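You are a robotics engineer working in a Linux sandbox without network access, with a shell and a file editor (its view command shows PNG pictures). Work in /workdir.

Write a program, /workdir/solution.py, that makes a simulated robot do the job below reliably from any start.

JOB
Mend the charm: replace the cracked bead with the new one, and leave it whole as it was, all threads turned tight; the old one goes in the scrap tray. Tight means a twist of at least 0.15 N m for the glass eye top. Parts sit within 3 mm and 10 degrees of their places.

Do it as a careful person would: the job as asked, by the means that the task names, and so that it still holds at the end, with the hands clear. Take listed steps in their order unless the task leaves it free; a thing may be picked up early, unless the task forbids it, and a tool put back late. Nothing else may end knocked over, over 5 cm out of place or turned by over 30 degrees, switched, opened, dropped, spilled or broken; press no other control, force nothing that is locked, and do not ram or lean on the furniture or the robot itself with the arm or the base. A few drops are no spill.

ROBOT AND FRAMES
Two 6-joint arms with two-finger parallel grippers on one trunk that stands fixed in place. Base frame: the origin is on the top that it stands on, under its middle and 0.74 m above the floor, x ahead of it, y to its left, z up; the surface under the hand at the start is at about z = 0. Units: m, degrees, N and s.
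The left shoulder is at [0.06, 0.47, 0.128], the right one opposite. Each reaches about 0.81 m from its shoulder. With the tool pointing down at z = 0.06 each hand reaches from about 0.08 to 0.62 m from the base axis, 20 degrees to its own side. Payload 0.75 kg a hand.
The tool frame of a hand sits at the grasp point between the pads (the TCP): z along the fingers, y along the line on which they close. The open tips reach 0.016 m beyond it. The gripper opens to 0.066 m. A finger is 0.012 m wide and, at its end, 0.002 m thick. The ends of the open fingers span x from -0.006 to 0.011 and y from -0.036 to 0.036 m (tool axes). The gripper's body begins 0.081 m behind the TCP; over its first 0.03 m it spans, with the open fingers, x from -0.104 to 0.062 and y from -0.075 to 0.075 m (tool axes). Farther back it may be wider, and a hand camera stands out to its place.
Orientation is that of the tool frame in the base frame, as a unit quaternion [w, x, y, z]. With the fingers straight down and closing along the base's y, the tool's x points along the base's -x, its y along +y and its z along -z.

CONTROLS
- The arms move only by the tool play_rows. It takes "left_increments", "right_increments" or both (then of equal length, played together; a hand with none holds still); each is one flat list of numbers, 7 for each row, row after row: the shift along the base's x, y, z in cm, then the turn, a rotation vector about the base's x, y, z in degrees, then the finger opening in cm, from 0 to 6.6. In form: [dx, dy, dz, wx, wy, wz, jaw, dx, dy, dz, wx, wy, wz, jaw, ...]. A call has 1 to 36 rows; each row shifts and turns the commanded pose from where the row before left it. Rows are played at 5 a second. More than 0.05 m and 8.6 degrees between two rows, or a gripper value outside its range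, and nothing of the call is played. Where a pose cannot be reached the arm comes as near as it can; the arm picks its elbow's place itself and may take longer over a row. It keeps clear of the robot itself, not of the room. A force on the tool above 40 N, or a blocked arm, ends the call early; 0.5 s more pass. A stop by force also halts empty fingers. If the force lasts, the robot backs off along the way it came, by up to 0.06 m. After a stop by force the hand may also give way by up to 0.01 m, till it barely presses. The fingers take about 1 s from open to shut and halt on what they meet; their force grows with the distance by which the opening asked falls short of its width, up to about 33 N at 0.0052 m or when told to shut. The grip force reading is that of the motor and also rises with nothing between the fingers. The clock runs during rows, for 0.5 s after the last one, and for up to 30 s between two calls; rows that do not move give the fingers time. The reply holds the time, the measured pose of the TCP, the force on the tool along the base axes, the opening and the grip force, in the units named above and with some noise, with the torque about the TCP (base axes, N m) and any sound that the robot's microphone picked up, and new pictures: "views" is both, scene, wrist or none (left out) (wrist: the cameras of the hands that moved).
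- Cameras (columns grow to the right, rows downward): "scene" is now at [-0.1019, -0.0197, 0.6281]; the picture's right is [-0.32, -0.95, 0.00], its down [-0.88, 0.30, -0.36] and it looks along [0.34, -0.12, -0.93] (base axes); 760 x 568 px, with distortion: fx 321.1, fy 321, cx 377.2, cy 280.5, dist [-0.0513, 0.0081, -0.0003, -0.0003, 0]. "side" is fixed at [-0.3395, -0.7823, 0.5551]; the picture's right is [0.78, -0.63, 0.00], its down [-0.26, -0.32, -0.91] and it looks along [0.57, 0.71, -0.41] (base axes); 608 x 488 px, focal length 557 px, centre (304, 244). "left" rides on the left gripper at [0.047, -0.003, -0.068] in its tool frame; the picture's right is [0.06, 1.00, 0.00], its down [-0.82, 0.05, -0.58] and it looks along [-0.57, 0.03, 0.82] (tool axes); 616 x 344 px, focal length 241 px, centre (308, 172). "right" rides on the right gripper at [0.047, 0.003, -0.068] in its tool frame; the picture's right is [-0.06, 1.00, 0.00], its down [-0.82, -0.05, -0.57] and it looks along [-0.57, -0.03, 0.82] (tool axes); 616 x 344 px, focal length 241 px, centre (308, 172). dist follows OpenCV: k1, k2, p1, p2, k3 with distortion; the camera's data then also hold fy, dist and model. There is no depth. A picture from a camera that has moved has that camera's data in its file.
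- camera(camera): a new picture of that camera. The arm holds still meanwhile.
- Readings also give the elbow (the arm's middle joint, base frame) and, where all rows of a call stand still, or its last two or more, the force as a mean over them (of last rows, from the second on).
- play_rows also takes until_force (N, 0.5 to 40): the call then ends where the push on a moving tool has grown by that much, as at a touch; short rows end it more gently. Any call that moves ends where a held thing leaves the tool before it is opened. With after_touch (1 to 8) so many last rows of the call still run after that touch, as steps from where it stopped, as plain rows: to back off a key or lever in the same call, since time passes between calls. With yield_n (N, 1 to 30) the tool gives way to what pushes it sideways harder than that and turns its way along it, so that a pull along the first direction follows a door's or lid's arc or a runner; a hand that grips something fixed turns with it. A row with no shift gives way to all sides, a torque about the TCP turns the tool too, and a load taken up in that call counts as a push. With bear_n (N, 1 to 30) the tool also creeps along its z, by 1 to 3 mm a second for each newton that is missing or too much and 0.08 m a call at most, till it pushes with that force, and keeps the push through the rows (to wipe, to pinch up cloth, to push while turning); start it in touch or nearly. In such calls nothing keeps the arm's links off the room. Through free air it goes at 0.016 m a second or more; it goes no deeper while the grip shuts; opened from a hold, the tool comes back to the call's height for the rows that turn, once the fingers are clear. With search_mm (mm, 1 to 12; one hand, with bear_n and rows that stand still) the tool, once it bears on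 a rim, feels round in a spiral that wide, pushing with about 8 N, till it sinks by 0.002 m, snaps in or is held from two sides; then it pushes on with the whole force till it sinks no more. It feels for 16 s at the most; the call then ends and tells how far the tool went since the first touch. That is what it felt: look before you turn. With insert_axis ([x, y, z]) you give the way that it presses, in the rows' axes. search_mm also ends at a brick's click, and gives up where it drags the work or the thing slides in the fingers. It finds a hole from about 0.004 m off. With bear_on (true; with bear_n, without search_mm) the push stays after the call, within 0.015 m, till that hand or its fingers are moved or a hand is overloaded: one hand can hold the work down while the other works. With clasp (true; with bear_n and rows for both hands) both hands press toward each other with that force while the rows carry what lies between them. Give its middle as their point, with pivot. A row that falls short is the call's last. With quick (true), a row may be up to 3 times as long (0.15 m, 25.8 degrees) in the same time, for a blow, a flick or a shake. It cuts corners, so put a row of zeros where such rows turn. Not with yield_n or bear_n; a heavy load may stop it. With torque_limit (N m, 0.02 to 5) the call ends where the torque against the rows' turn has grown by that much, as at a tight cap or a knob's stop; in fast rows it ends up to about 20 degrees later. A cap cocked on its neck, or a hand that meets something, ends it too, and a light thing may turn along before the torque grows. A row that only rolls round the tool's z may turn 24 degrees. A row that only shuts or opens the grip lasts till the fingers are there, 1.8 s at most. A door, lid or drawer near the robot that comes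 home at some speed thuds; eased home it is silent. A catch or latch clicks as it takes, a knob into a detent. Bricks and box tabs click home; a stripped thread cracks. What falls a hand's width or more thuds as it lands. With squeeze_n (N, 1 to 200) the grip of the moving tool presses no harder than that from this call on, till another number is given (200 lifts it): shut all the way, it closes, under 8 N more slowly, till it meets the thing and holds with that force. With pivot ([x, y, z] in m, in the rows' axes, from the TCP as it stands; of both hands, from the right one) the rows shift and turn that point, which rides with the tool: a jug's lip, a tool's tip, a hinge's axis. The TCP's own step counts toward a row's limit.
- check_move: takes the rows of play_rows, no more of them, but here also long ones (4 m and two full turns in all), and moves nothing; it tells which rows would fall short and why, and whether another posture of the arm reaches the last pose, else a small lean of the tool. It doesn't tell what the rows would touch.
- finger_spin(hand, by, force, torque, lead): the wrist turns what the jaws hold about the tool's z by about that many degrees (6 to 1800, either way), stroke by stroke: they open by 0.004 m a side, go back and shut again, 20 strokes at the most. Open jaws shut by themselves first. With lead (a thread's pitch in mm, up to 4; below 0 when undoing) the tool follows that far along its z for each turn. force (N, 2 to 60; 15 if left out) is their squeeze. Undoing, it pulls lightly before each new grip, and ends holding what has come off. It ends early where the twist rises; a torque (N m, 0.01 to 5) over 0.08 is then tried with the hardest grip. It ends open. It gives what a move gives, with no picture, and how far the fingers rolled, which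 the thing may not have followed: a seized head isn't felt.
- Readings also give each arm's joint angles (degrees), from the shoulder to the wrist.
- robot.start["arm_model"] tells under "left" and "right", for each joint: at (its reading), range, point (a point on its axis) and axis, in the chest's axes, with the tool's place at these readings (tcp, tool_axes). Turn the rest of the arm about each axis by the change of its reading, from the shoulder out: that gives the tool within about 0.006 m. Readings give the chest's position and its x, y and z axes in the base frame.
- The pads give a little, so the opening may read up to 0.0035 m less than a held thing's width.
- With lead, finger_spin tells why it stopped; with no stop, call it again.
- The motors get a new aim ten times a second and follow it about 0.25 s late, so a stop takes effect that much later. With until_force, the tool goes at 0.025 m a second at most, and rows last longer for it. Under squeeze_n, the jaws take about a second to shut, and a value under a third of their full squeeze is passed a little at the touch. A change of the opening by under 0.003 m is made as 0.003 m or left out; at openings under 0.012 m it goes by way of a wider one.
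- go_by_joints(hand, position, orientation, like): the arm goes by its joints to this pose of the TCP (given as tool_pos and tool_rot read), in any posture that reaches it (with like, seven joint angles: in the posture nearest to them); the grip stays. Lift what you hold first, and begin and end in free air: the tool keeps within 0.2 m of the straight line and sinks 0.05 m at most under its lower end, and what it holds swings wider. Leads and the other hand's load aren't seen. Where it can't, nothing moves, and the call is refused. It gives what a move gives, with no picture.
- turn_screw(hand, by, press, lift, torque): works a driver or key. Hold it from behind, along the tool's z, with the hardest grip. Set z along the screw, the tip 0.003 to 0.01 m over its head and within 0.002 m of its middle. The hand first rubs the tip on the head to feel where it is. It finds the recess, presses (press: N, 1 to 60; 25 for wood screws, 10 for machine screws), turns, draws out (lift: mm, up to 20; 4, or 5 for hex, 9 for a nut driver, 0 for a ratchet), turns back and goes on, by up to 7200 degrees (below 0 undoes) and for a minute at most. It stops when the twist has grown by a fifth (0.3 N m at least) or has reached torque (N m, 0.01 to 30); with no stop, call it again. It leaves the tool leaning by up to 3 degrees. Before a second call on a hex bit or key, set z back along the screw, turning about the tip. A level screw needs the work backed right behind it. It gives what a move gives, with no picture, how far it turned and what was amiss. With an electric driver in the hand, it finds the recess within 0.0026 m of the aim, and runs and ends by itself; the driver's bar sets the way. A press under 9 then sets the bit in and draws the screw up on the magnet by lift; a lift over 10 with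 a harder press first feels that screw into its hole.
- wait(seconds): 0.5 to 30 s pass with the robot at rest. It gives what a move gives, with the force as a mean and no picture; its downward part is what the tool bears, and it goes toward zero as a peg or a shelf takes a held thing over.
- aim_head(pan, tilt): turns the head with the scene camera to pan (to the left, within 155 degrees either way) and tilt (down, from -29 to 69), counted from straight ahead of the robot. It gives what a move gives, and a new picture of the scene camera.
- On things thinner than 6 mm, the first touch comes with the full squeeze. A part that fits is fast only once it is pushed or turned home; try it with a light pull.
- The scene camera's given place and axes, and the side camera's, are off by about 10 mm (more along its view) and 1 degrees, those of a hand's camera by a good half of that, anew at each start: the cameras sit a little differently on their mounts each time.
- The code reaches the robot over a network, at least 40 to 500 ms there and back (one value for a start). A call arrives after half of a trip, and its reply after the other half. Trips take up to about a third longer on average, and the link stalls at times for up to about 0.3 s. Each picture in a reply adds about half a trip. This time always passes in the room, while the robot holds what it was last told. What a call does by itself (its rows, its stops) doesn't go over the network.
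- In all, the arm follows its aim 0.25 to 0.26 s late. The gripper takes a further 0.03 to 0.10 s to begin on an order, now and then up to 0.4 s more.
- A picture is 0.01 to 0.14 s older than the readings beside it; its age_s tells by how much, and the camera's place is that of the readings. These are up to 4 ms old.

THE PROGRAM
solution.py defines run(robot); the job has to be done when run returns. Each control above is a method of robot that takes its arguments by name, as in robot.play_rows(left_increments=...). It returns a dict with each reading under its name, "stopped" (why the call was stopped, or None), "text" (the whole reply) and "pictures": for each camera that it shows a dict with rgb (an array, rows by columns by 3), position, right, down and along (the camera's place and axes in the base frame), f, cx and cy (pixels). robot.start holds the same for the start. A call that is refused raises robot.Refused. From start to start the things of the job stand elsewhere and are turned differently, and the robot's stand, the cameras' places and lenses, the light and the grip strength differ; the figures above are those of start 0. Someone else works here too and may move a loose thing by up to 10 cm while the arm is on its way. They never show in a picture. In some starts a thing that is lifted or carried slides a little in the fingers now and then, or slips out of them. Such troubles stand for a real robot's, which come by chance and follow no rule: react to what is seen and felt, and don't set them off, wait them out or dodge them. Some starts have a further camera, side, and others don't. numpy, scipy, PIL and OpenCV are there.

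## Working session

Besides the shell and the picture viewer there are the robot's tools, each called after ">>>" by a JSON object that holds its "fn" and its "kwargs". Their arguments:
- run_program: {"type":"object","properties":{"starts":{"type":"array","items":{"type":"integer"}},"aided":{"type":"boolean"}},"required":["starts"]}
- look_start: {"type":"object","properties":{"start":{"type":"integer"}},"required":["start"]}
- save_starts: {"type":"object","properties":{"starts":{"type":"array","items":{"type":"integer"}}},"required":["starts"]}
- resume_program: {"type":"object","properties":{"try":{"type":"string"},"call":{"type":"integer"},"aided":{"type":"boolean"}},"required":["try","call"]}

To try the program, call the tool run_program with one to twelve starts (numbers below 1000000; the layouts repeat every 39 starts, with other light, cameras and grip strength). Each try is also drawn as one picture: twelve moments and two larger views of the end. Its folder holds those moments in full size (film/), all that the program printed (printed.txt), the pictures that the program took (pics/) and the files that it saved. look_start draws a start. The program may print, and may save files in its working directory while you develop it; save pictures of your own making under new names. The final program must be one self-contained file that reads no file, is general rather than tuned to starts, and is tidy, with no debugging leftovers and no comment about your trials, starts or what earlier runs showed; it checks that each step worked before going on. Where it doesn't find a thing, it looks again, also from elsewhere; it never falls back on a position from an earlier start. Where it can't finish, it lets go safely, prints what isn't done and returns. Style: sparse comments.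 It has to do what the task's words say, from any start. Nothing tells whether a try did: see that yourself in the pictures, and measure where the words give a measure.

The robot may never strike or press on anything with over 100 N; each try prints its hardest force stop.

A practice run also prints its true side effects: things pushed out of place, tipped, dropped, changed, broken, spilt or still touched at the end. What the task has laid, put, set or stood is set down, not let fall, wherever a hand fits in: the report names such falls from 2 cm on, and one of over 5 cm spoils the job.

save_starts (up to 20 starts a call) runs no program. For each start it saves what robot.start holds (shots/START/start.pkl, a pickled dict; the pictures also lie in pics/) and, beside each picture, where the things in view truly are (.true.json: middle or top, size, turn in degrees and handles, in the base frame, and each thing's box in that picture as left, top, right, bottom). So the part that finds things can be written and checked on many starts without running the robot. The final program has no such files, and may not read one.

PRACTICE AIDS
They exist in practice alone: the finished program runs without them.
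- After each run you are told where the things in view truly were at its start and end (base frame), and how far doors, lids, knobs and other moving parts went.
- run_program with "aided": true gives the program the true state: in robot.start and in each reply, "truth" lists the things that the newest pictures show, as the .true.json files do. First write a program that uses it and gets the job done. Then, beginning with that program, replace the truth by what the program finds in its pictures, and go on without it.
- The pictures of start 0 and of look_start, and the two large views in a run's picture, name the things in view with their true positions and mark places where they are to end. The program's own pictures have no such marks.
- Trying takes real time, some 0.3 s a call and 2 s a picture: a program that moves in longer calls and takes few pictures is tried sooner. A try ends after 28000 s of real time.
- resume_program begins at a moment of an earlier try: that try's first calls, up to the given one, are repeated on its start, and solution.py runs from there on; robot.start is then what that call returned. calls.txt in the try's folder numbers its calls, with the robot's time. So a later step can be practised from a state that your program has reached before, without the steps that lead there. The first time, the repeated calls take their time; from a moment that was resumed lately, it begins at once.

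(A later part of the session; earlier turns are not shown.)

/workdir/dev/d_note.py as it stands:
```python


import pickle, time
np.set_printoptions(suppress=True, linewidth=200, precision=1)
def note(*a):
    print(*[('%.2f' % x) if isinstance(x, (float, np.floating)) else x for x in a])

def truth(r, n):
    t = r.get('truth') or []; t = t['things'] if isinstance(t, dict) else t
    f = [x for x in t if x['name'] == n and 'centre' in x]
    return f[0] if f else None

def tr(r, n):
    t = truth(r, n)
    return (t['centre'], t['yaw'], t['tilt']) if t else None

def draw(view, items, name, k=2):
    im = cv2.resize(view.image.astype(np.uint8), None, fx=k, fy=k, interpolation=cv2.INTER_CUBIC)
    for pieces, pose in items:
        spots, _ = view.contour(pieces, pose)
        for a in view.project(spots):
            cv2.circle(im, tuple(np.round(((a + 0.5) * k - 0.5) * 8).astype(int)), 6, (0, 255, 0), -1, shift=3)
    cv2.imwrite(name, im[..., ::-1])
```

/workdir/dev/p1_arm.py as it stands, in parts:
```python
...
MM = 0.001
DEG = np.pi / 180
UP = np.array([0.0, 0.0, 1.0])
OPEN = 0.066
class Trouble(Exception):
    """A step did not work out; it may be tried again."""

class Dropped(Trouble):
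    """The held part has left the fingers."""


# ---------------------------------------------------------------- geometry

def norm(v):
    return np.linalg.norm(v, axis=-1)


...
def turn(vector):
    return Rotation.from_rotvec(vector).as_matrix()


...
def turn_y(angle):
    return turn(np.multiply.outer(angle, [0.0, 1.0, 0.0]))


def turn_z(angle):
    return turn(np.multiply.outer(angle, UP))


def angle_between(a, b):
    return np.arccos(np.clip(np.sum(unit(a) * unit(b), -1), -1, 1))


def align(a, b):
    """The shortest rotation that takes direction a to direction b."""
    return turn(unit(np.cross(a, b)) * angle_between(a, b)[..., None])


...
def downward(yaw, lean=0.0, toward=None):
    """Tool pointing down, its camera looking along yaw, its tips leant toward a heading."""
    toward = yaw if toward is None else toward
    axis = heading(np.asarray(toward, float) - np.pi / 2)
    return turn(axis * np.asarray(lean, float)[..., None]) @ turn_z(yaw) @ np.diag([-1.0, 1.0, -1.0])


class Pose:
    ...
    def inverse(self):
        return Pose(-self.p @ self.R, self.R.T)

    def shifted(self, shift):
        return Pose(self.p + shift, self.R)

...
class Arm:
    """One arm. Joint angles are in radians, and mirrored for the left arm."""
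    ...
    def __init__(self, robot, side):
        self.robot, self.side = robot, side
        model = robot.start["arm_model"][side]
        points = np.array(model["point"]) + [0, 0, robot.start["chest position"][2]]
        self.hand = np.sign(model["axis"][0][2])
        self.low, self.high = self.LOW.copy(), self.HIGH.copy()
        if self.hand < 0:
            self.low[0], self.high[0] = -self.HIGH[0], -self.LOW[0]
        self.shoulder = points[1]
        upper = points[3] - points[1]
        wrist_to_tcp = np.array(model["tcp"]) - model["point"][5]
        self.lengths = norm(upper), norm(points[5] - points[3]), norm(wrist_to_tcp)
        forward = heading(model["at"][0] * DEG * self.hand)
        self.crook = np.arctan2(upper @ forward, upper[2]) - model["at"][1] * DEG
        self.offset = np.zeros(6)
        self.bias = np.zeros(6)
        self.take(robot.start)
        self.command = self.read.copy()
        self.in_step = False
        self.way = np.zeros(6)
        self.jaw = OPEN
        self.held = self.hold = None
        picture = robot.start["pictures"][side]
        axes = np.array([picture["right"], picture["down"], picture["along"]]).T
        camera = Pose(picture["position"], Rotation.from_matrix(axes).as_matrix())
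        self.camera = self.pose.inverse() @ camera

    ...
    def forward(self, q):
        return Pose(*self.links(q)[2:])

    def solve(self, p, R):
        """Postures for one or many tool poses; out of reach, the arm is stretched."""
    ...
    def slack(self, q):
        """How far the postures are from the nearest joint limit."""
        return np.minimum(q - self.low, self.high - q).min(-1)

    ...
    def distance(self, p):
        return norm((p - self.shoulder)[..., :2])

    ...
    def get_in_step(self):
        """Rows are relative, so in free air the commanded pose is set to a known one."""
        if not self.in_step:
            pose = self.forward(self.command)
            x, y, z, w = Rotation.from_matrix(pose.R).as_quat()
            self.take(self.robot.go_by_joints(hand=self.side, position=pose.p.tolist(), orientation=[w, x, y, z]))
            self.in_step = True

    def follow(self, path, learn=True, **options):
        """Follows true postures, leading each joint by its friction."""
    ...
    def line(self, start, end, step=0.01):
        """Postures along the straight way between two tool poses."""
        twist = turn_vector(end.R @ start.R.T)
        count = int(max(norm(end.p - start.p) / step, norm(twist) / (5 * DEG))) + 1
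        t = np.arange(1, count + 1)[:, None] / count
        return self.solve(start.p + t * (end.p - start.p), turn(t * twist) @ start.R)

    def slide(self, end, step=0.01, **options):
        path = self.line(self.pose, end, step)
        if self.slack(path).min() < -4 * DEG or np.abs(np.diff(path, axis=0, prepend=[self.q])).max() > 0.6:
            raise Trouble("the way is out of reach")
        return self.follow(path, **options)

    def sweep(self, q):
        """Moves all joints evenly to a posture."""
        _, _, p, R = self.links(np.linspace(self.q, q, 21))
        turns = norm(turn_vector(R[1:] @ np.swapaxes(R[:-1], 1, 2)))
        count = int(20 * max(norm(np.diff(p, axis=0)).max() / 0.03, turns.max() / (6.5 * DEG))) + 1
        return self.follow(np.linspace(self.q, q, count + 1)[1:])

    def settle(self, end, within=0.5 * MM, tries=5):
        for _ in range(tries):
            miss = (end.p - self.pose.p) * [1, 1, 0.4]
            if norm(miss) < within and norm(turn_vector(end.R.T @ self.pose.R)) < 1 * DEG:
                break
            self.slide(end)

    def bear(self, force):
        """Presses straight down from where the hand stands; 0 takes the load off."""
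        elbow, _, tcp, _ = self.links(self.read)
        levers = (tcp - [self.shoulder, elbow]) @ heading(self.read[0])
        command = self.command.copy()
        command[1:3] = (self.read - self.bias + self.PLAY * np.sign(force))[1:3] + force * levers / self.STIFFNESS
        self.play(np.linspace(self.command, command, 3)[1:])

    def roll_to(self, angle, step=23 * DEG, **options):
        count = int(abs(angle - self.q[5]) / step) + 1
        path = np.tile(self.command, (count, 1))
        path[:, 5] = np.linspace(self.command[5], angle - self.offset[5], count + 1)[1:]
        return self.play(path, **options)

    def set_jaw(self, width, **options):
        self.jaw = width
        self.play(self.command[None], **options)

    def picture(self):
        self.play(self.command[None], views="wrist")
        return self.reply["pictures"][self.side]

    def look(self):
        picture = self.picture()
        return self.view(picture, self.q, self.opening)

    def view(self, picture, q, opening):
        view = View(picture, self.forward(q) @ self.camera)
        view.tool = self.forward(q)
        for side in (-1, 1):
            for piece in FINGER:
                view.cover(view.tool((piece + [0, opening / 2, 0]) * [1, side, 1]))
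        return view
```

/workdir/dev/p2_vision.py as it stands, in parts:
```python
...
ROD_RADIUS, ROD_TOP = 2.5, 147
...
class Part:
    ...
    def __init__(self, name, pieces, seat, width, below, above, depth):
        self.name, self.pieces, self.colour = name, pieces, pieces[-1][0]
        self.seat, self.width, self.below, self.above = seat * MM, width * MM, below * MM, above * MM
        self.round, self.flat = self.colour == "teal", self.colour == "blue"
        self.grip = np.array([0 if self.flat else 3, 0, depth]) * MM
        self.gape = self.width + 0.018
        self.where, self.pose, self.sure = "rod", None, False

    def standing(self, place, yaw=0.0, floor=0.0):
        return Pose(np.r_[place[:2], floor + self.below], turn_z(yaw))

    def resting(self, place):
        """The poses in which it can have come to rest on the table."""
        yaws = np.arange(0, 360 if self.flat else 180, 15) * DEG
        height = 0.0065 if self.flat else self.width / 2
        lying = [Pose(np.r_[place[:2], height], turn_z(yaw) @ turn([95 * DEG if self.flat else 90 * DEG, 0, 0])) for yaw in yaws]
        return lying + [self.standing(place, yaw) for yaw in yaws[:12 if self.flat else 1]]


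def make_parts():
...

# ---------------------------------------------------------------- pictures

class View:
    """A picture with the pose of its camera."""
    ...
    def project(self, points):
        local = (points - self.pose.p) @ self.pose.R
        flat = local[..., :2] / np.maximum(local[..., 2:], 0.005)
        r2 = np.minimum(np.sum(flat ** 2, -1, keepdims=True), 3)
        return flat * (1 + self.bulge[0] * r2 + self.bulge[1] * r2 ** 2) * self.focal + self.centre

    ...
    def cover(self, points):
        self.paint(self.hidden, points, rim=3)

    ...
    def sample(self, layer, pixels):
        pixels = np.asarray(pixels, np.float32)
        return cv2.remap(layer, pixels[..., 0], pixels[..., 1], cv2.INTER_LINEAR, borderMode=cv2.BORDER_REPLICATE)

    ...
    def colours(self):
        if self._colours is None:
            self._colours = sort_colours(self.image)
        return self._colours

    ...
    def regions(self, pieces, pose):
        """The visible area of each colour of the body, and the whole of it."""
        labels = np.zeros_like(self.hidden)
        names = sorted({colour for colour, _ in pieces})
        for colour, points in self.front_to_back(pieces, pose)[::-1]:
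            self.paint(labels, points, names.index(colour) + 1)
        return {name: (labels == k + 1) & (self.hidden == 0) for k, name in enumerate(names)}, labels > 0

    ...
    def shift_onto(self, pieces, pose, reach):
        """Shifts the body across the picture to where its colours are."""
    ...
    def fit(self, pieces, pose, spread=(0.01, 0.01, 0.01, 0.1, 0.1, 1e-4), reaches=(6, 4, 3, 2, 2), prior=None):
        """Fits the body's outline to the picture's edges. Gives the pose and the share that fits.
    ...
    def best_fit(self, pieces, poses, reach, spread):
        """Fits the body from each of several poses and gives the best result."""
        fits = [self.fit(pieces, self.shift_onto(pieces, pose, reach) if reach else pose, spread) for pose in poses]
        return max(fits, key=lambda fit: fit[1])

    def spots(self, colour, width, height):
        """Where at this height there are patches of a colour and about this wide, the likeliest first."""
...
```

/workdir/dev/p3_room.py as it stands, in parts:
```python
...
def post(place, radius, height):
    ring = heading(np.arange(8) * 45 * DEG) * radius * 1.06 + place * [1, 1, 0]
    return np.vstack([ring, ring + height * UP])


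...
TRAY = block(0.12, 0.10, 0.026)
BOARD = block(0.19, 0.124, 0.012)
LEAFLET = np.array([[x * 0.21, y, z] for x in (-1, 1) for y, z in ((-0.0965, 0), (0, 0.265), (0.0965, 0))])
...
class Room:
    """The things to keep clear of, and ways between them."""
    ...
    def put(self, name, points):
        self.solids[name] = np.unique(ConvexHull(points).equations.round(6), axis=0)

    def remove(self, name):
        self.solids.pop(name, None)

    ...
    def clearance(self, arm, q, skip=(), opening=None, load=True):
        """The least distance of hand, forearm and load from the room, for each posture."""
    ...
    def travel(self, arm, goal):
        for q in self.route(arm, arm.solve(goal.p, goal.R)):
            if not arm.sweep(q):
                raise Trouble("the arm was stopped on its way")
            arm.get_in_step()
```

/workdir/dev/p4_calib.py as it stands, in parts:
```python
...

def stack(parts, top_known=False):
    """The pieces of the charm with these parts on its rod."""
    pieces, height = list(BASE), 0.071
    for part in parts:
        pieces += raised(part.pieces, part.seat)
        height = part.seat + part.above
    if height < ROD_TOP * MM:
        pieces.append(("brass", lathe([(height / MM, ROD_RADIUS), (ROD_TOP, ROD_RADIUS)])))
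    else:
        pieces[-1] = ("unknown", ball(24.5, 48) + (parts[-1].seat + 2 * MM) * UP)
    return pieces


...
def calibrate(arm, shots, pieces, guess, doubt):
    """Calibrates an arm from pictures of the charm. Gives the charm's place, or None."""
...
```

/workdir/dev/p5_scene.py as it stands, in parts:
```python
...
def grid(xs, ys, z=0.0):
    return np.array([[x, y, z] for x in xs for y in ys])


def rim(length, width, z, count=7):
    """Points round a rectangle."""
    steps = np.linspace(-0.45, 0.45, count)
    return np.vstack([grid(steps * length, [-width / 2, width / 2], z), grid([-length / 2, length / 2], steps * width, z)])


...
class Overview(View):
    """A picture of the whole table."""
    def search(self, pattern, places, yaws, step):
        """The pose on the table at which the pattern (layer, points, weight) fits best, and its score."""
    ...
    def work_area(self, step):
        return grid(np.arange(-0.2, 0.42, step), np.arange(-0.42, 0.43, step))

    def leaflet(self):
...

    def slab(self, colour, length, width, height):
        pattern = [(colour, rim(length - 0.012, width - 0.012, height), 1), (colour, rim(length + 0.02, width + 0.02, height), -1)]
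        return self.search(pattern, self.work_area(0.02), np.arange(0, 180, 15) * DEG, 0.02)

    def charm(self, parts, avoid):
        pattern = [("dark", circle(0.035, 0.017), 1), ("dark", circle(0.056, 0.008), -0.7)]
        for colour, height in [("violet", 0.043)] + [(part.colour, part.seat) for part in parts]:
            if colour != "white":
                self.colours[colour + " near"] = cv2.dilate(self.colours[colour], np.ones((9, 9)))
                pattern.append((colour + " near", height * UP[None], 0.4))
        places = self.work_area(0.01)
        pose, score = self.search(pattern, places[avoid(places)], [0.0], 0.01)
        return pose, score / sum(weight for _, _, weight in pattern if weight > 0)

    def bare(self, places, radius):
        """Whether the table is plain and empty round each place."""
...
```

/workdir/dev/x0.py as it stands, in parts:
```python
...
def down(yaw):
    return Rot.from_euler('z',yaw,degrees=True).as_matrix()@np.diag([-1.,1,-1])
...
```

View /tmp/m.png

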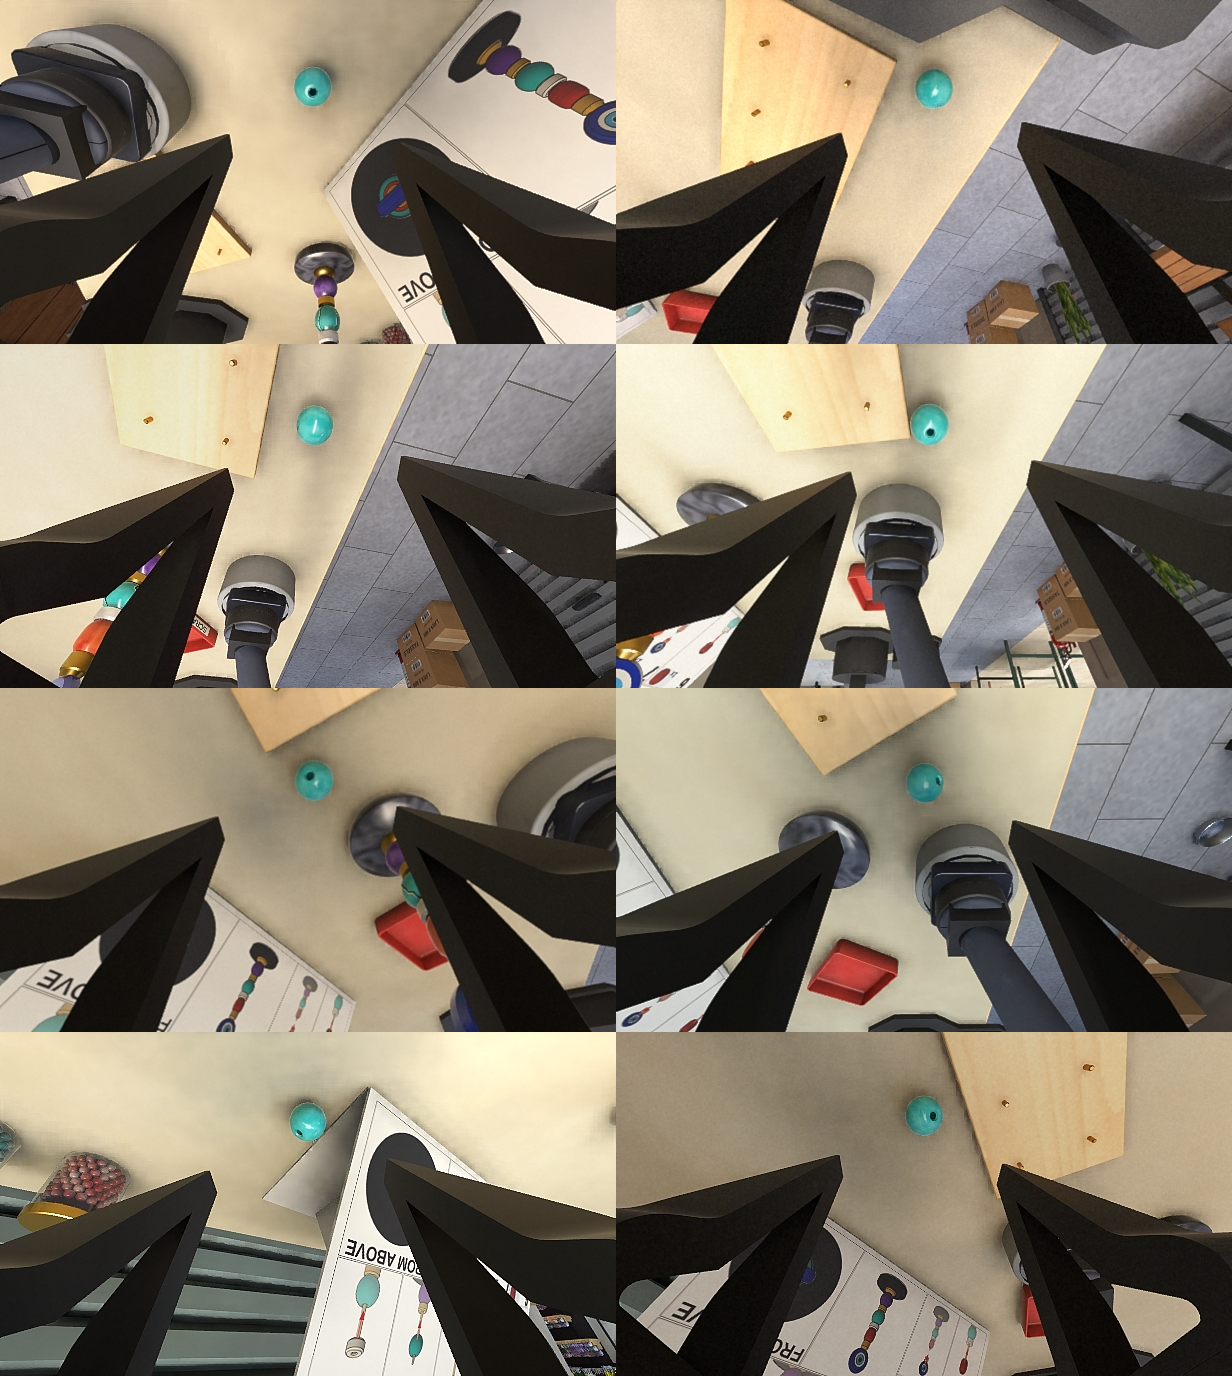

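```bash
cd /workdir/dev && python3 - <<'E'
import re
s=open('p1_arm.py').read()
s=s.replace('''class Dropped(Trouble):
    """The held part has left the fingers."""


''','')
s=s.replace('''    def settle(self, end, within=0.5 * MM, tries=5):''','''    def lower(self, end, free, step=2 * MM, force=5):
        """Goes down to a pose, after the first free stretch by steps; False where it meets something."""
        start = Pose(np.r_[end.p[:2], self.pose.p[2] - max(free, 0)], end.R)
        if not self.slide(start, 5 * MM):
            return False
        least = self.force[2]
        for q in self.line(start, end, step):
            if not self.follow(q, learn=False) or self.force[2] > least + force:
                return False
            note("   lower", self.pose.p / MM, self.force)
            least = min(least, self.force[2])
        return True

    def settle(self, end, within=0.5 * MM, tries=5):''')
s=s.replace("view = View(picture, self.forward(q) @ self.camera)","view = Overview(picture, self.forward(q) @ self.camera)")
s=s.replace("self.held = self.hold = None\n","self.held = self.hold = None\n        self.home = Pose([0.28, self.shoulder[1], 0.33], downward(0.0))\n")
open('p1_arm.py','w').write(s)
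s=open('p4_calib.py').read()
s=s.replace("def stack(parts, top_known=False):","def stack(parts):")
open('p4_calib.py','w').write(s)
s=open('p2_vision.py').read()
s=s.replace('''self.where, self.pose, self.sure = "rod", None, False''','''self.where, self.pose = "rod", None''')
open('p2_vision.py','w').write(s)
s=open('p5_scene.py').read()
s=s.replace('''    def slab(self, colour, length, width, height):
        pattern = [(colour, rim(length - 0.012, width - 0.012, height), 1), (colour, rim(length + 0.02, width + 0.02, height), -1)]
        return self.search(pattern, self.work_area(0.02), np.arange(0, 180, 15) * DEG, 0.02)
''','''    def slab(self, colour, corners):
        length, width, height = np.ptp(corners, axis=0)
        pattern = [(colour, rim(length - 0.012, width - 0.012, height), 1),
                   (colour, rim(length + 0.02, width + 0.02, height), -1)]
        return self.search(pattern, self.work_area(0.02), np.arange(0, 180, 15) * DEG, 0.02)
''')
s=s.replace('''    def charm(self, parts, avoid):''','''    def charm(self, parts):''')
s=s.replace('''        pose, score = self.search(pattern, places[avoid(places)], [0.0], 0.01)''','''        in_sight = self.sample(self.hidden, self.project(places)[None])[0] == 0
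        pose, score = self.search(pattern, places[in_sight], [0.0], 0.01)''')
open('p5_scene.py','w').write(s)
E
cat > p6_job.py <<'E'


# ---------------------------------------------------------------- the job

PITCH = 0.8 * MM
THREAD = 4.8 * MM
TRAY_FLOOR = 0.004
ROD_REACH = 0.535
YAWS = np.arange(0, 360, 10) * DEG
LEANS = np.array([0, 10, -10, 20, -20, 30, -30, 38, -38, 45, -45]) * DEG
# Where the charm's middle is in the tool's frame (mm), the hand's roll and its least lean (degrees).
CALIBRATION = [((-90, 0, 180), 0, 10), ((-50, 35, 160), 20, 0), ((-20, 0, 158), -60, 0),
               ((-20, 0, 158), 60, 0), ((-50, 0, 152), 0, 0)]


def tilt(axis):
    return angle_between(axis, UP)


def yaw_of(vector):
    return np.arctan2(vector[1], vector[0])


class Job:
    def __init__(self, robot):
        self.robot = robot
        self.arms = [Arm(robot, side) for side in ("left", "right")]
        self.room = Room(self.arms)
        self.parts = self.cracked, self.new, self.spacer, self.carnelian, self.top = make_parts()
        self.rod = [self.cracked, self.spacer, self.carnelian, self.top]
        self.mended = [self.new, self.spacer, self.carnelian, self.top]
        self.new.where = "table"
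        self.charm = self.tray = self.leaflet = self.table = None
        self.head_error = np.zeros(3)
        self.calibrated, self.decoys, self.failed = [], [], []
        self.tight = self.checked = False

    # ---- moving

    def update_room(self):
        if self.charm:
            topped = self.top in self.rod
            self.room.put("foot", post(self.charm.p, 0.045, 0.02))
            self.room.put("charm", post(self.charm.p, 0.023 if topped else 0.017, 0.2 if topped else ROD_TOP * MM))
        for part in self.parts:
            if part.where in ("table", "tray") and part.pose:
                self.room.put(part.name, part.pose(np.vstack([points[::9] for _, points in part.pieces])))
            else:
                self.room.remove(part.name)

    def go(self, arm, pose):
        self.update_room()
        for other in self.arms:
            if other is not arm:
                self.go_home(other)
        self.room.travel(arm, pose)

    def go_home(self, arm):
        if norm(arm.pose.p - arm.home.p) > 0.03:
            self.update_room()
            self.room.travel(arm, arm.home)

    def rate(self, arm, p, R, rise, skip=(), opening=None):
        """The cost of tool poses that are reached from this far above; infinite where they can't be."""
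        self.update_room()
        q = np.array([arm.solve(p + height * UP, R) for height in np.linspace(0, rise, 3)])
        cost = np.where(arm.slack(q).min(0) > 3 * DEG, 0.1 * np.abs(q[0, :, 5]), np.inf)
        able = np.isfinite(cost)
        if able.any():
            def gap(skip):
                return np.min([self.room.clearance(arm, posture[able], skip, opening, load=False) for posture in q], 0)

            room = gap((*skip, "table", "board", "tray"))
            cost[able] += np.where((gap(skip) > -0.001) & (room > 0.002), 60 * np.maximum(0.025 - room, 0), np.inf)
        return cost

    def viewpoint(self, arm, target, spot, roll=0, lean=0):
        """A free tool pose that has the target at this spot (mm) of the tool's frame, or None."""
        self.update_room()
        bearing = arm.bearing(target)
        for lean in [*range(lean, 51, 10), -15]:
            R = downward(bearing - roll * DEG, lean * DEG, bearing)
            pose = Pose(target - R @ spot * MM, R)
            q = arm.solve(pose.p, pose.R)
            if arm.slack(q) > 3 * DEG and self.room.clearance(arm, q)[0] > 0.015:
                return pose
        return None

    def nearest(self, place):
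        return min(self.arms, key=lambda arm: arm.distance(place))

    # ---- looking

    def overview(self, pan=0):
        for arm in self.arms:
            self.go_home(arm)
        view = Overview(self.robot.aim_head(pan=pan, tilt=69)["pictures"]["scene"])
        view.pose = view.pose @ Pose(self.head_error)
        return view

    def views(self):
        """Pictures of the table from ever other places."""
        for pan in (0, 50, -50):
            yield self.overview(pan)
        for arm in self.arms:
            for ahead in (0.3, 0.15, -0.1):
                target = np.array([ahead, np.sign(arm.shoulder[1]) * 0.15, 0])
                pose = self.viewpoint(arm, target, (-60, 0, 320))
                if pose and not arm.held:
                    self.go(arm, pose)
                    yield arm.look()

    def survey(self):
        """Finds the charm, the tray and what stands in the way."""
        charm = tray = None
        for view in self.views():
            if not self.leaflet:
                pose, score = view.leaflet()
                note("leaflet", pose.p, score)
                if score > 1:
                    self.leaflet = pose
                    self.room.put("leaflet", pose(LEAFLET))
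            if self.leaflet:
                view.cover(self.leaflet(LEAFLET))
            if "board" not in self.room.solids:
                pose, score = view.slab("wood", BOARD)
                note("board", pose.p, score)
                if score > 0.2:
                    self.room.put("board", pose(BOARD))
            tray = tray or self.see_tray(view)
            if not charm:
                pose, score = view.charm(self.rod)
                note("charm", pose.p, score)
                if score > 0.6:
                    charm = self.charm = pose
                    self.table = view
            if charm and tray:
                return
        raise Trouble("the tray is not to be seen" if charm else "the charm is not to be seen")

    def see_tray(self, view):
        pose, score = view.slab("red", TRAY)
        note("tray", pose.p, yaw_of(pose.R[:, 0]) / DEG, score)
        if score > 0.5:
            self.tray = pose
            self.room.put("tray", pose(TRAY))
        return score > 0.5

    def calibrate_arm(self):
        """Calibrates the next arm, and with the first one the head's camera, on the charm."""
        arm = min((arm for arm in self.arms if arm not in self.calibrated), key=lambda arm: arm.distance(self.charm.p))
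        shots = []
        for spot, roll, lean in CALIBRATION:
            pose = self.viewpoint(arm, self.charm.p + 0.09 * UP, spot, roll, lean)
            if pose:
                self.go(arm, pose)
                shots.append((arm.picture(), arm.read.copy(), arm.opening))
        place = calibrate(arm, shots, stack(self.rod), self.charm.p, 0.004 if self.calibrated else 0.02) if shots else None
        if place is None:
            self.charm = None
            raise Trouble("the hand's camera does not find the charm")
        if not self.calibrated:
            self.head_error += (place - self.charm.p) @ self.table.pose.R
            self.charm, self.leaflet = Pose(place), None
            self.room.remove("board")
            self.survey()
            self.charm = Pose(place)
        self.calibrated.append(arm)

    def cover_others(self, view, part):
        if self.leaflet:
            view.cover(self.leaflet(LEAFLET))
        for _, points in stack(self.rod)[1:]:
            view.cover(self.charm(points))
        for other in self.parts:
            if other is not part and other.where in ("table", "tray") and other.pose:
                for _, points in other.pieces:
                    view.cover(other.pose(points * (1.5 if other.colour == part.colour else 1)))

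    def sightings(self, view, part):
        self.cover_others(view, part)
        return [place for place in view.spots(part.colour, part.width, 0.018)
                if -0.35 < place[0] < 0.55 and abs(place[1]) < 0.43 and norm(place[:2]) > 0.05
                and all(norm(place - decoy) > 0.03 for decoy in self.decoys)]

    def find(self, part):
        for view in self.views():
            places = self.sightings(view, part)
            note("find", part.name, places)
            if places:
                part.pose = part.standing(places[0])
                return
        self.decoys.clear()
        raise Trouble(f"the {part.name} is not to be seen")

    def see(self, view, part):
        """Notes the pose of a loose part, if the hand's picture shows it."""
        places = self.sightings(view, part)
        spread = (0.01, 0.01, 0.004, 1e-4, 1e-4, 1e-4) if part.round else (0.01, 0.01, 0.003, 0.03, 0.03, 0.2 if part.flat else 1e-4)
        trials = [([part.pose], 0), ([part.pose], 25)] + [(part.resting(place), 12) for place in places[:3]]
        for poses, reach in trials:
            pose, share = view.best_fit(part.pieces, poses, reach, spread)
            likeness = view.likeness(part.pieces, pose).get(part.colour, 0)
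            note("  see", part.name, reach, pose.p / MM, tilt(pose.axis) / DEG, share, likeness)
            if share > 0.62 and likeness > 0.3 and 0 < pose.p[2] < part.below + 0.03:
                part.pose = pose
                return True
        return False

    def see_charm(self, view):
        pieces, upright = stack(self.rod), Pose(self.charm.p)
        for reach in (0, 12, 60):
            guess = view.shift_onto(pieces, upright, reach) if reach else upright
            pose, share = view.fit(pieces, Pose(np.r_[guess.p[:2], upright.p[2]]), (0.01, 0.01, 0.002, 0.01, 0.01, 1e-4))
            note("  charm", reach, pose.p / MM, pose.axis[:2] / DEG, share)
            if share > 0.6:
                self.charm = pose
                return
        self.charm = None
        raise Trouble("the charm is not where it was")

    def see_held(self, arm, view):
        """Notes how the part sits in the fingers, and hides it in the picture."""
        part = arm.held
        self.check_grip(arm)
        spread = (0.003, 0.003, 0.003, *([1e-4] * 3 if part.round else [0.05, 0.05, 0.05 if part.flat else 1e-4]))
        for reach in (0, 30):
            pose, share = view.best_fit(part.pieces, [view.tool @ arm.hold], reach, spread)
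            if share > 0.55:
                bore = view.bore(pose.p) if part.round else None
                if bore is not None:
                    pose = Pose(pose.p, align(pose.axis, bore * np.sign(bore @ pose.axis)) @ pose.R)
                arm.hold = view.tool.inverse() @ pose
                break
        note("  held", part.name, arm.hold.p / MM, arm.hold.axis[:2] / DEG, share, arm.opening / MM)
        for _, points in part.pieces:
            view.cover((view.tool @ arm.hold)(points))

    def check_grip(self, arm):
        if arm.held and arm.opening < arm.held.width - 0.009:
            part, arm.held = arm.held, None
            part.where, part.pose = "table", None
            raise Trouble(f"the {part.name} has slipped out of the fingers")

    # ---- gripping and setting down

    def grasps(self, part, pose):
        """Tool poses that grip a part, and how askew it then sits in the hand."""
        if tilt(pose.axis) % np.pi > 15 * DEG and tilt(pose.axis) < 165 * DEG:
            yaws = yaw_of(pose.axis) + np.array([0, np.pi])
        else:
            yaws = yaw_of(pose.R[:, 1]) + np.array([0, np.pi]) if part.flat else YAWS
        R = np.array([downward(yaw, lean) for yaw in yaws for lean in LEANS])
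        skew = angle_between(-R[:, :, 2], pose.axis)
        return pose.p - R @ part.grip, R, skew if part.flat else np.minimum(skew, np.pi - skew)

    def choose_grasp(self, arm, part, pose, rise, skip):
        p, R, skew = self.grasps(part, pose)
        cost = self.rate(arm, p, R, rise, skip, part.gape) + 4 * skew
        for tried in self.failed:
            cost += 2 * (norm(p - tried.p) < 0.01) * (np.abs(R[:, :, 1] @ tried.R[:, 1]) > 0.93)
        best = cost.argmin()
        note("grasp", part.name, arm.side, cost[best], skew[best] / DEG)
        if not np.isfinite(cost[best]):
            raise Trouble(f"the {part.name} can't be gripped where it is")
        return R[best]

    def grip(self, arm, part, pose):
        arm.set_jaw(0.0)
        note("grip", part.name, arm.opening / MM, arm.force)
        if abs(arm.opening + 0.002 - part.width) > 0.005:
            raise Trouble(f"the fingers have missed the {part.name}")
        arm.held, arm.hold = part, arm.pose.inverse() @ pose
        arm.hold.p[1] = 0
        if arm.hold.axis[2] > 0 and not part.flat:
            arm.hold = arm.hold @ Pose([0, 0, 0], turn_y(np.pi))
        part.where = "hand"

    def choose_placing(self, arm, place, rise, skip=(), upright=True):
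        """The tool's axes for setting the held part with its middle at a place, and their cost."""
        R = np.array([downward(yaw, lean) for yaw in YAWS for lean in LEANS])
        axes = R @ arm.hold.axis
        near = tilt(axes) < 6 * DEG
        if upright:
            R[near] = align(axes[near], UP) @ R[near]
        cost = self.rate(arm, place - R @ arm.hold.p, R, rise, skip, arm.held.gape)
        cost += 3 * tilt(axes) + np.where(near | (not upright) | arm.held.round, 0, np.inf)
        return R[cost.argmin()], cost.min()

    def set_down(self, arm, goal, where):
        """Lowers the held part till it rests, lets go and draws back."""
        part = arm.held
        reached = arm.lower(goal.shifted(-0.01 * UP), arm.pose.p[2] - goal.p[2] - 0.004, 1.5 * MM, 4)
        self.check_grip(arm)
        note("set down", part.name, reached, (arm.pose.p - goal.p) / MM, arm.force)
        if arm.pose.p[2] > goal.p[2] + 0.006:
            raise Trouble(f"something is in the way of the {part.name}")
        arm.bear(0)
        arm.set_jaw(part.width + 0.006)
        part.where, part.pose, arm.held = where, arm.pose @ arm.hold, None
        if where != "tray":
            arm.set_jaw(part.gape)

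    def free_places(self, arm, takers):
        """Bare places on the table, the handiest first."""
        self.update_room()
        places = grid(np.arange(-0.15, 0.4, 0.015), np.arange(-0.42, 0.43, 0.015))
        gap = self.room.gap(places + 0.01 * UP, ("table",))
        far = np.max([other.distance(places) for other in (arm, *takers)], 0)
        cost = (norm(places - self.charm.p) + 5 * np.maximum(0.07 - gap, 0) + 4 * np.maximum(far - 0.5, 0)
                + 2 * np.maximum(0.25 - arm.distance(places), 0) + 0.2 * ~self.table.bare(places, 0.04))
        if len(takers) == 1 and takers[0] is arm:
            cost += 2 * np.maximum(0.12 - np.abs(places[:, 1]), 0)
        for tried in self.failed:
            cost += norm((places - tried.p)[:, :2]) < 0.05
        usable = (gap > 0.035) & (far < 0.6) & self.table.bare(places, 0.022)
        return places[usable][np.argsort(cost[usable])]

    def park(self, arm):
        """Stands the held part on the table, where the arm that needs it next can take it."""
        part = arm.held
        taker = self.nearest(self.tray.p if part is self.cracked else self.charm.p)
        options = []
        for rank, place in enumerate(self.free_places(arm, [taker])[:120:4]):
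            R, cost = self.choose_placing(arm, place + part.below * UP, 0.05)
            options.append((cost + 0.02 * rank, Pose(place + part.below * UP - R @ arm.hold.p, R)))
            if cost < 0.4:
                break
        cost, goal = min(options, key=lambda option: option[0], default=(np.inf, None))
        note("park", part.name, arm.side, goal and goal.p, cost)
        if not np.isfinite(cost):
            raise Trouble(f"there is no free place for the {part.name}")
        self.go(arm, goal.shifted(0.05 * UP))
        self.see_held(arm, arm.look())
        axis = goal.R @ arm.hold.axis
        if tilt(axis) < 10 * DEG:
            goal = Pose(goal.p, align(axis, UP) @ goal.R)
        goal.p[2] = part.below - (goal.R @ arm.hold.p)[2]
        self.failed.append(goal)
        self.set_down(arm, goal, "table")
        self.failed.pop()
        arm.slide(arm.pose.shifted(0.05 * UP))
        if not self.see(arm.look(), part):
            part.pose = None

    def scrap(self, arm):
        """Lays the cracked bead in the tray."""
        for _ in range(3):
            before = self.tray.p
            place = before + (TRAY_FLOOR + self.cracked.below) * UP
            R, cost = self.choose_placing(arm, place, 0.09, ("tray",), upright=False)
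            if not np.isfinite(cost):
                raise Trouble("the tray is out of reach")
            goal = Pose(place - R @ arm.hold.p, R)
            self.go(arm, goal.shifted(0.09 * UP))
            self.check_grip(arm)
            if not self.see_tray(arm.look()):
                self.survey()
            elif norm(self.tray.p - before) < 0.012:
                self.set_down(arm, goal.shifted(self.tray.p - before), "tray")
                arm.slide(arm.pose.shifted(0.09 * UP))
                return
        raise Trouble("the tray is not where it was")

    def find_bore(self, arm, bead):
        """Looks at a bead from several sides till its bore shows."""
        for roll, lean in [(0, 0), (90, 0), (-90, 0), (165, 0), (0, 30), (45, 10), (-45, 10), (135, 0), (-135, 0)]:
            pose = self.viewpoint(arm, bead.pose.p, (-5, 0, 70), roll, lean)
            if pose:
                self.go(arm, pose)
                view = arm.look()
                if not self.see(view, bead):
                    return False
                bore = view.bore(bead.pose.p)
                note("bore", roll, lean, None if bore is None else (bore, tilt(bore) / DEG))
                if bore is not None:
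                    bead.pose = Pose(bead.pose.p, align(UP, bore) if tilt(bore) > 18 * DEG else None)
                    return True
        bead.pose = Pose(bead.pose.p, turn_z(arm.bearing(bead.pose.p)) @ turn([90 * DEG, 0, 0]))
        return True

    def inspect(self, arm, part):
        """Looks at a loose part from above."""
        guess = part.pose.p
        for height, roll in ((120, 0), (200, 0), (150, 90), (150, -90)):
            pose = self.viewpoint(arm, guess, (-10, 0, height), roll)
            if pose:
                self.go(arm, pose)
                if self.see(arm.look(), part):
                    return
        self.decoys.append(guess)
        part.pose = None
        raise Trouble(f"the {part.name} is not where it was")

    def pick(self, part):
        """Takes a part from the table."""
        if not part.pose:
            self.find(part)
        arm = self.nearest(self.tray.p if part is self.cracked else self.charm.p)
        if arm.distance(part.pose.p) > 0.565:
            arm = self.nearest(part.pose.p)
        if arm.jaw != part.gape:
            arm.set_jaw(part.gape)
        self.inspect(arm, part)
        if part is self.new and not self.find_bore(arm, part):
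            raise Trouble(f"the {part.name} is not where it was")
        R = self.choose_grasp(arm, part, part.pose, 0.05, (part.name,))
        goal = Pose(part.pose.p - R @ part.grip, R)
        self.go(arm, goal.shifted(0.05 * UP))
        for height in (0.05, 0):
            before = part.pose.p
            if not self.see(arm.look(), part) or norm(part.pose.p - before) > 0.008:
                raise Trouble(f"the {part.name} has moved")
            goal = Pose(part.pose.p - R @ part.grip, R)
            if height and not arm.slide(goal, 5 * MM, until_force=20):
                self.failed.append(goal)
                raise Trouble(f"something is in the way at the {part.name}")
        arm.settle(goal, 0.7 * MM, 2)
        self.grip(arm, part, part.pose)
        arm.slide(arm.pose.shifted(0.05 * UP), 6 * MM)
        self.see_held(arm, arm.look())

    # ---- the rod

    def take_off(self, part):
        """Draws the uppermost bead off the rod."""
        arm = self.nearest(self.charm.p)
        arm.set_jaw(part.gape)
        rise = ROD_TOP * MM + 0.035 - part.seat - part.grip[2]
        R = self.choose_grasp(arm, part, Pose(self.charm(part.seat * UP)), rise, ("charm",))

        def goal():
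            return Pose(self.charm(part.seat * UP) - R @ part.grip, R)

        self.approach(arm, lambda: goal().shifted(rise * UP))
        if not arm.slide(goal(), 5 * MM, until_force=20):
            raise Trouble(f"something is in the way at the {part.name}")
        self.see_charm(arm.look())
        arm.settle(goal(), 0.6 * MM, 3)
        self.grip(arm, part, Pose(self.charm(part.seat * UP)))
        self.rod.remove(part)
        self.draw_off(arm)

    def draw_off(self, arm):
        part = arm.held
        arm.slide(arm.pose.shifted((ROD_TOP * MM + 0.02 + part.below - part.seat) * UP), 4 * MM)
        view = arm.look()
        self.see_held(arm, view)
        self.see_charm(view)

    def approach(self, arm, goal):
        """Goes to a pose above the charm, which may have been moved meanwhile."""
        for _ in range(4):
            before = self.charm.p
            self.go(arm, goal())
            view = arm.look()
            if arm.held:
                self.see_held(arm, view)
            self.see_charm(view)
            if norm(self.charm.p - before) < 0.008:
                return
        raise Trouble("the charm keeps moving")

    def thread(self, arm):
        """Sets the held part on the rod."""
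        part = arm.held
        over = ROD_TOP * MM + part.below
        seat = part.seat + (THREAD if part.flat else 0)
        R, cost = self.choose_placing(arm, self.charm(seat * UP), over + 0.025 - seat, ("charm",))
        if not np.isfinite(cost):
            raise Trouble("the rod is out of reach")

        def goal(height, aside=0):
            axes = align(R @ arm.hold.axis, UP) @ R
            tip = self.charm(ROD_TOP * MM * UP) + aside
            return Pose(tip + (height - ROD_TOP * MM) * UP - axes @ arm.hold.p, axes)

        self.approach(arm, lambda: goal(over + 0.025))
        for aside in [0 * UP, *(1.2 * MM * R[:, k] * side for k in (0, 1) for side in (1, -1))]:
            for _ in range(5):
                arm.slide(goal(over + 0.005, aside))
                view = arm.look()
                self.see_held(arm, view)
                self.see_charm(view)
                miss = goal(over + 0.005, aside).p - arm.pose.p
                note("  miss", miss / MM, rel(arm.reply, part.name))
                if norm(miss[:2]) < 0.5 * MM:
                    break
            if arm.lower(goal(max(over - 0.008, seat), aside), 0.002):
                break
            note("blocked", (arm.pose.p - goal(over, aside).p) / MM, arm.force)
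            if part.flat and arm.pose.p[2] < goal(over - 0.002).p[2]:
                break
            arm.slide(arm.pose.shifted(0.008 * UP))
        else:
            raise Trouble(f"the {part.name} does not go on the rod")
        if part.flat:
            arm.held, part.where, part.pose = None, "rod", arm.pose @ arm.hold
            self.rod.append(part)
            arm.bear(10)
            self.turn_top(arm, 90 * DEG)
            return
        self.set_down(arm, goal(seat, aside), "rod")
        self.rod.append(part)
        arm.slide(arm.pose.shifted((ROD_TOP * MM + 0.035 - part.seat - part.grip[2]) * UP), 6 * MM)
        view = arm.look()
        self.see_charm(view)
        note("on rod", view.likeness(stack(self.rod), self.charm), rel(arm.reply, part.name))

    # ---- the top

    def see_top(self, view):
        """Notes the poses of the charm and its top, and gives the top's height over its seat."""
        self.see_charm(view)
        top, spread = self.top, (0.002, 0.002, 0.002, 0.01, 0.01, 0.2)
        rise = (top.pose.p - self.charm.p)[2] - top.seat if top.pose else 0

        def turned(yaw):
            return self.charm @ Pose((top.seat + np.clip(rise, 0, THREAD)) * UP, turn_z(yaw))

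        def blueness(yaw):
            return np.sum(view.colours["blue"][view.regions(top.pieces, turned(yaw))[0]["blue"]] - 0.15)

        yaw = max(np.arange(0, 180, 6) * DEG, key=blueness)
        yaws = [yaw, yaw - 10 * DEG, yaw + 10 * DEG] + ([yaw_of(top.pose.R[:, 0])] if top.pose else [])
        top.pose, share = view.best_fit(top.pieces, [turned(yaw) for yaw in yaws], 0, spread)
        rise = (top.pose.p - self.charm.p)[2] - top.seat
        note("  top", rise / MM, yaw_of(top.pose.R[:, 0]) / DEG, share)
        return rise

    def top_grasp(self, arm, roll):
        """The tool pose that grips the top by its rim, with the wrist rolled about so far."""
        bearing = arm.bearing(self.charm.p)
        now = bearing - yaw_of(self.top.pose.R[:, 1]) if self.top.pose else roll
        R = downward(bearing - (now - roll + np.pi / 2) % np.pi + np.pi / 2 - roll)
        place = self.top.pose.p if self.top.pose else self.charm(self.top.seat * UP)
        return Pose(place - R @ self.top.grip, R)

    def reach_top(self, arm, roll):
        arm.set_jaw(self.top.gape)
        self.top.pose = None
        self.approach(arm, lambda: self.top_grasp(arm, 0).shifted(0.05 * UP))
        self.see_top(arm.look())
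        self.go(arm, self.top_grasp(arm, roll).shifted(0.05 * UP))
        self.see_top(arm.look())
        if not arm.slide(self.top_grasp(arm, roll), 5 * MM, until_force=20):
            raise Trouble("something is in the way at the top")

    def grip_top(self, arm, roll):
        """Closes the fingers on the top's rim; gives its height over its seat."""
        rise = self.see_top(arm.look())
        arm.settle(self.top_grasp(arm, roll), 0.8 * MM, 2)
        arm.set_jaw(0.0)
        if abs(arm.opening + 0.002 - self.top.width) > 0.004:
            raise Trouble("the fingers have missed the top")
        return rise

    def turn_top(self, arm, roll, **options):
        """Turns the gripped top, then takes the load off; False where the twist ended the turn."""
        before = arm.pose
        done = arm.roll_to(roll, **options)
        note("  turned", done, arm.q[5] / DEG, arm.force, arm.torque * 100, rel(arm.reply, self.top.name))
        self.top.pose = Pose(self.top.pose.p, arm.pose.R @ before.R.T @ self.top.pose.R)
        arm.bear(0)
        return done

    def unscrew(self):
        arm, top = self.nearest(self.charm.p), self.top
        self.reach_top(arm, 82 * DEG)
        rises = []
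        for stroke in range(30):
            rises.append(self.grip_top(arm, 82 * DEG))
            stuck = stroke < 1 or (stroke > 2 and rises[-1] - rises[-4] < PITCH / 2 and rises[-1] < THREAD / 2)
            arm.bear(15 if stuck else 10)
            self.turn_top(arm, -98 * DEG)
            if stroke >= 2 * THREAD / PITCH and stroke % 2 == 0 and self.top_is_free(arm):
                return
            arm.set_jaw(0.056)
            arm.roll_to(82 * DEG)
        raise Trouble("the top does not come off")

    def top_is_free(self, arm):
        """Lifts the top a little and sees whether the charm stays down."""
        top, start, charm = self.top, arm.pose, self.charm
        arm.held, arm.hold = top, start.inverse() @ top.pose
        self.rod.remove(top)
        arm.slide(start.shifted(0.012 * UP), 3 * MM)
        view = arm.look()
        self.see_held(arm, view)
        fits = [view.fit(stack(self.rod), charm.shifted(lift * UP), (0.01, 0.01, 0.002, 0.02, 0.02, 1e-4)) for lift in (0, 0.009)]
        lift = max(fits, key=lambda fit: fit[1])[0].p[2] - charm.p[2]
        note("lift", lift / MM, [fit[1] for fit in fits], arm.force, rel(arm.reply, top.name))
        if lift < 0.004:
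            top.where = "hand"
            arm.slide(start.shifted(0.03 * UP), 5 * MM)
            return True
        arm.held = None
        self.rod.append(top)
        arm.slide(start, 2 * MM)
        return False

    def tighten(self):
        arm = self.nearest(self.charm.p)
        if arm.jaw == 0:
            arm.set_jaw(0.056)
            arm.roll_to(-82 * DEG)
        else:
            self.reach_top(arm, -82 * DEG)
        for stroke in range(30):
            rise = self.grip_top(arm, -82 * DEG)
            near = rise < 1.5 * MM
            arm.bear(15 if near else 8)
            done = self.turn_top(arm, 98 * DEG, step=(8 if near else 20) * DEG, torque_limit=0.2)
            arm.set_jaw(0.056)
            if not done:
                self.tight = True
                arm.slide(arm.pose.shifted(0.06 * UP))
                return
            arm.roll_to(-82 * DEG)
        raise Trouble("the top does not get tight")

    # ---- the order of work

    def can_thread(self, arm):
        return (self.cracked.where == "tray" and arm.held is self.mended[len(self.rod)]
                and tilt(-arm.hold.axis) < 15 * DEG
                and (arm.distance(self.charm.p) < ROD_REACH or arm is self.nearest(self.charm.p)))

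    def advance(self):
        """Does the next step, whatever state things are in."""
        arm = next((arm for arm in self.arms if arm.held), None)
        if not self.charm or not self.tray:
            self.survey()
        elif len(self.calibrated) < 2:
            self.calibrate_arm()
        elif arm and arm.held is self.cracked and (arm.distance(self.tray.p) < 0.56 or arm is self.nearest(self.tray.p)):
            self.scrap(arm)
        elif arm:
            self.thread(arm) if self.can_thread(arm) else self.park(arm)
        elif self.rod != self.mended[:len(self.rod)]:
            self.unscrew() if self.rod[-1] is self.top else self.take_off(self.rod[-1])
        elif self.cracked.where != "tray":
            self.pick(self.cracked)
        elif self.rod != self.mended:
            self.pick(self.mended[len(self.rod)])
        elif not self.tight:
            self.tighten()
        else:
            self.check()

    def check(self):
        for arm in self.arms:
            self.go_home(arm)
        self.checked = True

    def back_off(self):
        """Gets both hands into free air."""
        for arm in self.arms:
            if not arm.held and arm.jaw < 0.03:
                arm.set_jaw(OPEN)
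            if arm.pose.p[2] < 0.24:
                arm.slide(arm.pose.shifted(0.05 * UP), 5 * MM)
            arm.get_in_step()

    def start(self):
        for arm in self.arms:
            arm.get_in_step()
            arm.sweep(arm.solve(np.r_[arm.pose.p[:2], arm.home.p[2]], arm.pose.R))
            arm.sweep(arm.solve(arm.home.p, arm.home.R))
E
cat >> d_note.py <<'E'

def rel(r, n):
    a, b = truth(r, n), truth(r, 'charm foot')
    if not a or not b: return ''
    return 'TRUE rel %s tilt %.1f yaw %.0f | foot z %.1f tilt %.1f yaw %.0f' % ((np.array(a['centre']) - b['centre']) / MM + [0, 0, 73.5], a['tilt'], a['yaw'], b['centre'][2] / MM - 73.5, b['tilt'], b['yaw'])

class Counted:
    def __init__(self, robot, n=0):
        self.__dict__.update(r=robot, n=n, clock=0)
    def __getattr__(self, k):
        v = getattr(self.r, k)
        if not callable(v) or k == 'Refused': return v
        def f(**a):
            out = v(**a)
            self.n += 1; self.clock = out.get('clock', self.clock)
            extra = [l for l in out['text'].split('\n') if 'sound' in l.lower() or 'hear' in l.lower()]
            if out['stopped'] or extra: print('   !! call', self.n, k, out['stopped'], extra)
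            return out
        return f
    def __reduce__(self):
        return (int, (self.n,))
E
cat > d_run.py <<'E'


import os, traceback, json
def run(robot):
    conf = json.load(open('/workdir/dev/conf.json'))
    if conf.get('state'):
        job = pickle.load(open(conf['state'], 'rb'))
        robot = job.robot = Counted(robot, job.robot)
        for a in job.arms: a.robot = robot
    else:
        robot = Counted(robot)
        job = Job(robot)
        job.start()
    troubles = 0
    for step in range(conf.get('steps', 80)):
        if job.checked: break
        print('== call', robot.n, 'clock', robot.clock, [(p.name[:4], p.where) for p in job.parts if p.where != 'rod'])
        try: pickle.dump(job, open('state_%d.pkl' % robot.n, 'wb'))
        except Exception as e: print('no pickle', e)
        try:
            job.advance()
        except Trouble as e:
            print('TROUBLE', e, 'at call', robot.n)
            troubles += 1
            if troubles > conf.get('troubles', 0): break
            try: job.back_off()
            except Trouble as e: print('TROUBLE in back_off', e)
    print('END checked', job.checked, 'troubles', troubles, 'clock', robot.clock, 'calls', robot.n)
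E
echo '{"troubles": 0}' > conf.json
cat > mk.sh <<'E'
#!/bin/bash
/workdir/dev/build.sh p1_arm.py p2_vision.py p3_room.py p4_calib.py p5_scene.py p6_job.py d_note.py ${1:-d_run.py}
E
chmod +x mk.sh; ./mk.sh; grep -n '"centre"' -m2 ../shots/0/pics/000_scene.true.json | cut -c1-400; head -c 600 ../shots/0/pics/000_scene.true.json
```

```text
1:{"time_s": 0.0, "things": [{"name": "charm foot", "centre": [0.137, 0.022, 0.074], "size": [0.09, 0.09, 0.147], "yaw": -89.0, "tilt": 0, "foot_top_z": [0.0, 0.147], "box": [301, 273, 346, 318]}, {"name": "amethyst bead", "centre": [0.137, 0.022, 0.044], "size": [0.034, 0.034, 0.031], "yaw": -89.0, "tilt": 0, "foot_top_z": [0.028, 0.059], "box": [312, 281, 330, 298]}, {"name": "brass spacer", "ce
{"time_s": 0.0, "things": [{"name": "charm foot", "centre": [0.137, 0.022, 0.074], "size": [0.09, 0.09, 0.147], "yaw": -89.0, "tilt": 0, "foot_top_z": [0.0, 0.147], "box": [301, 273, 346, 318]}, {"name": "amethyst bead", "centre": [0.137, 0.022, 0.044], "size": [0.034, 0.034, 0.031], "yaw": -89.0, "tilt": 0, "foot_top_z": [0.028, 0.059], "box": [312, 281, 330, 298]}, {"name": "brass spacer", "centre": [0.137, 0.022, 0.065], "size": [0.022, 0.022, 0.012], "yaw": -89.0, "tilt": 0, "foot_top_z": [0.059, 0.071]}, {"name": "new bead", "centre": [0.026, -0.31, 0.027], "size": [0.032, 0.032, 0.029], 
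```

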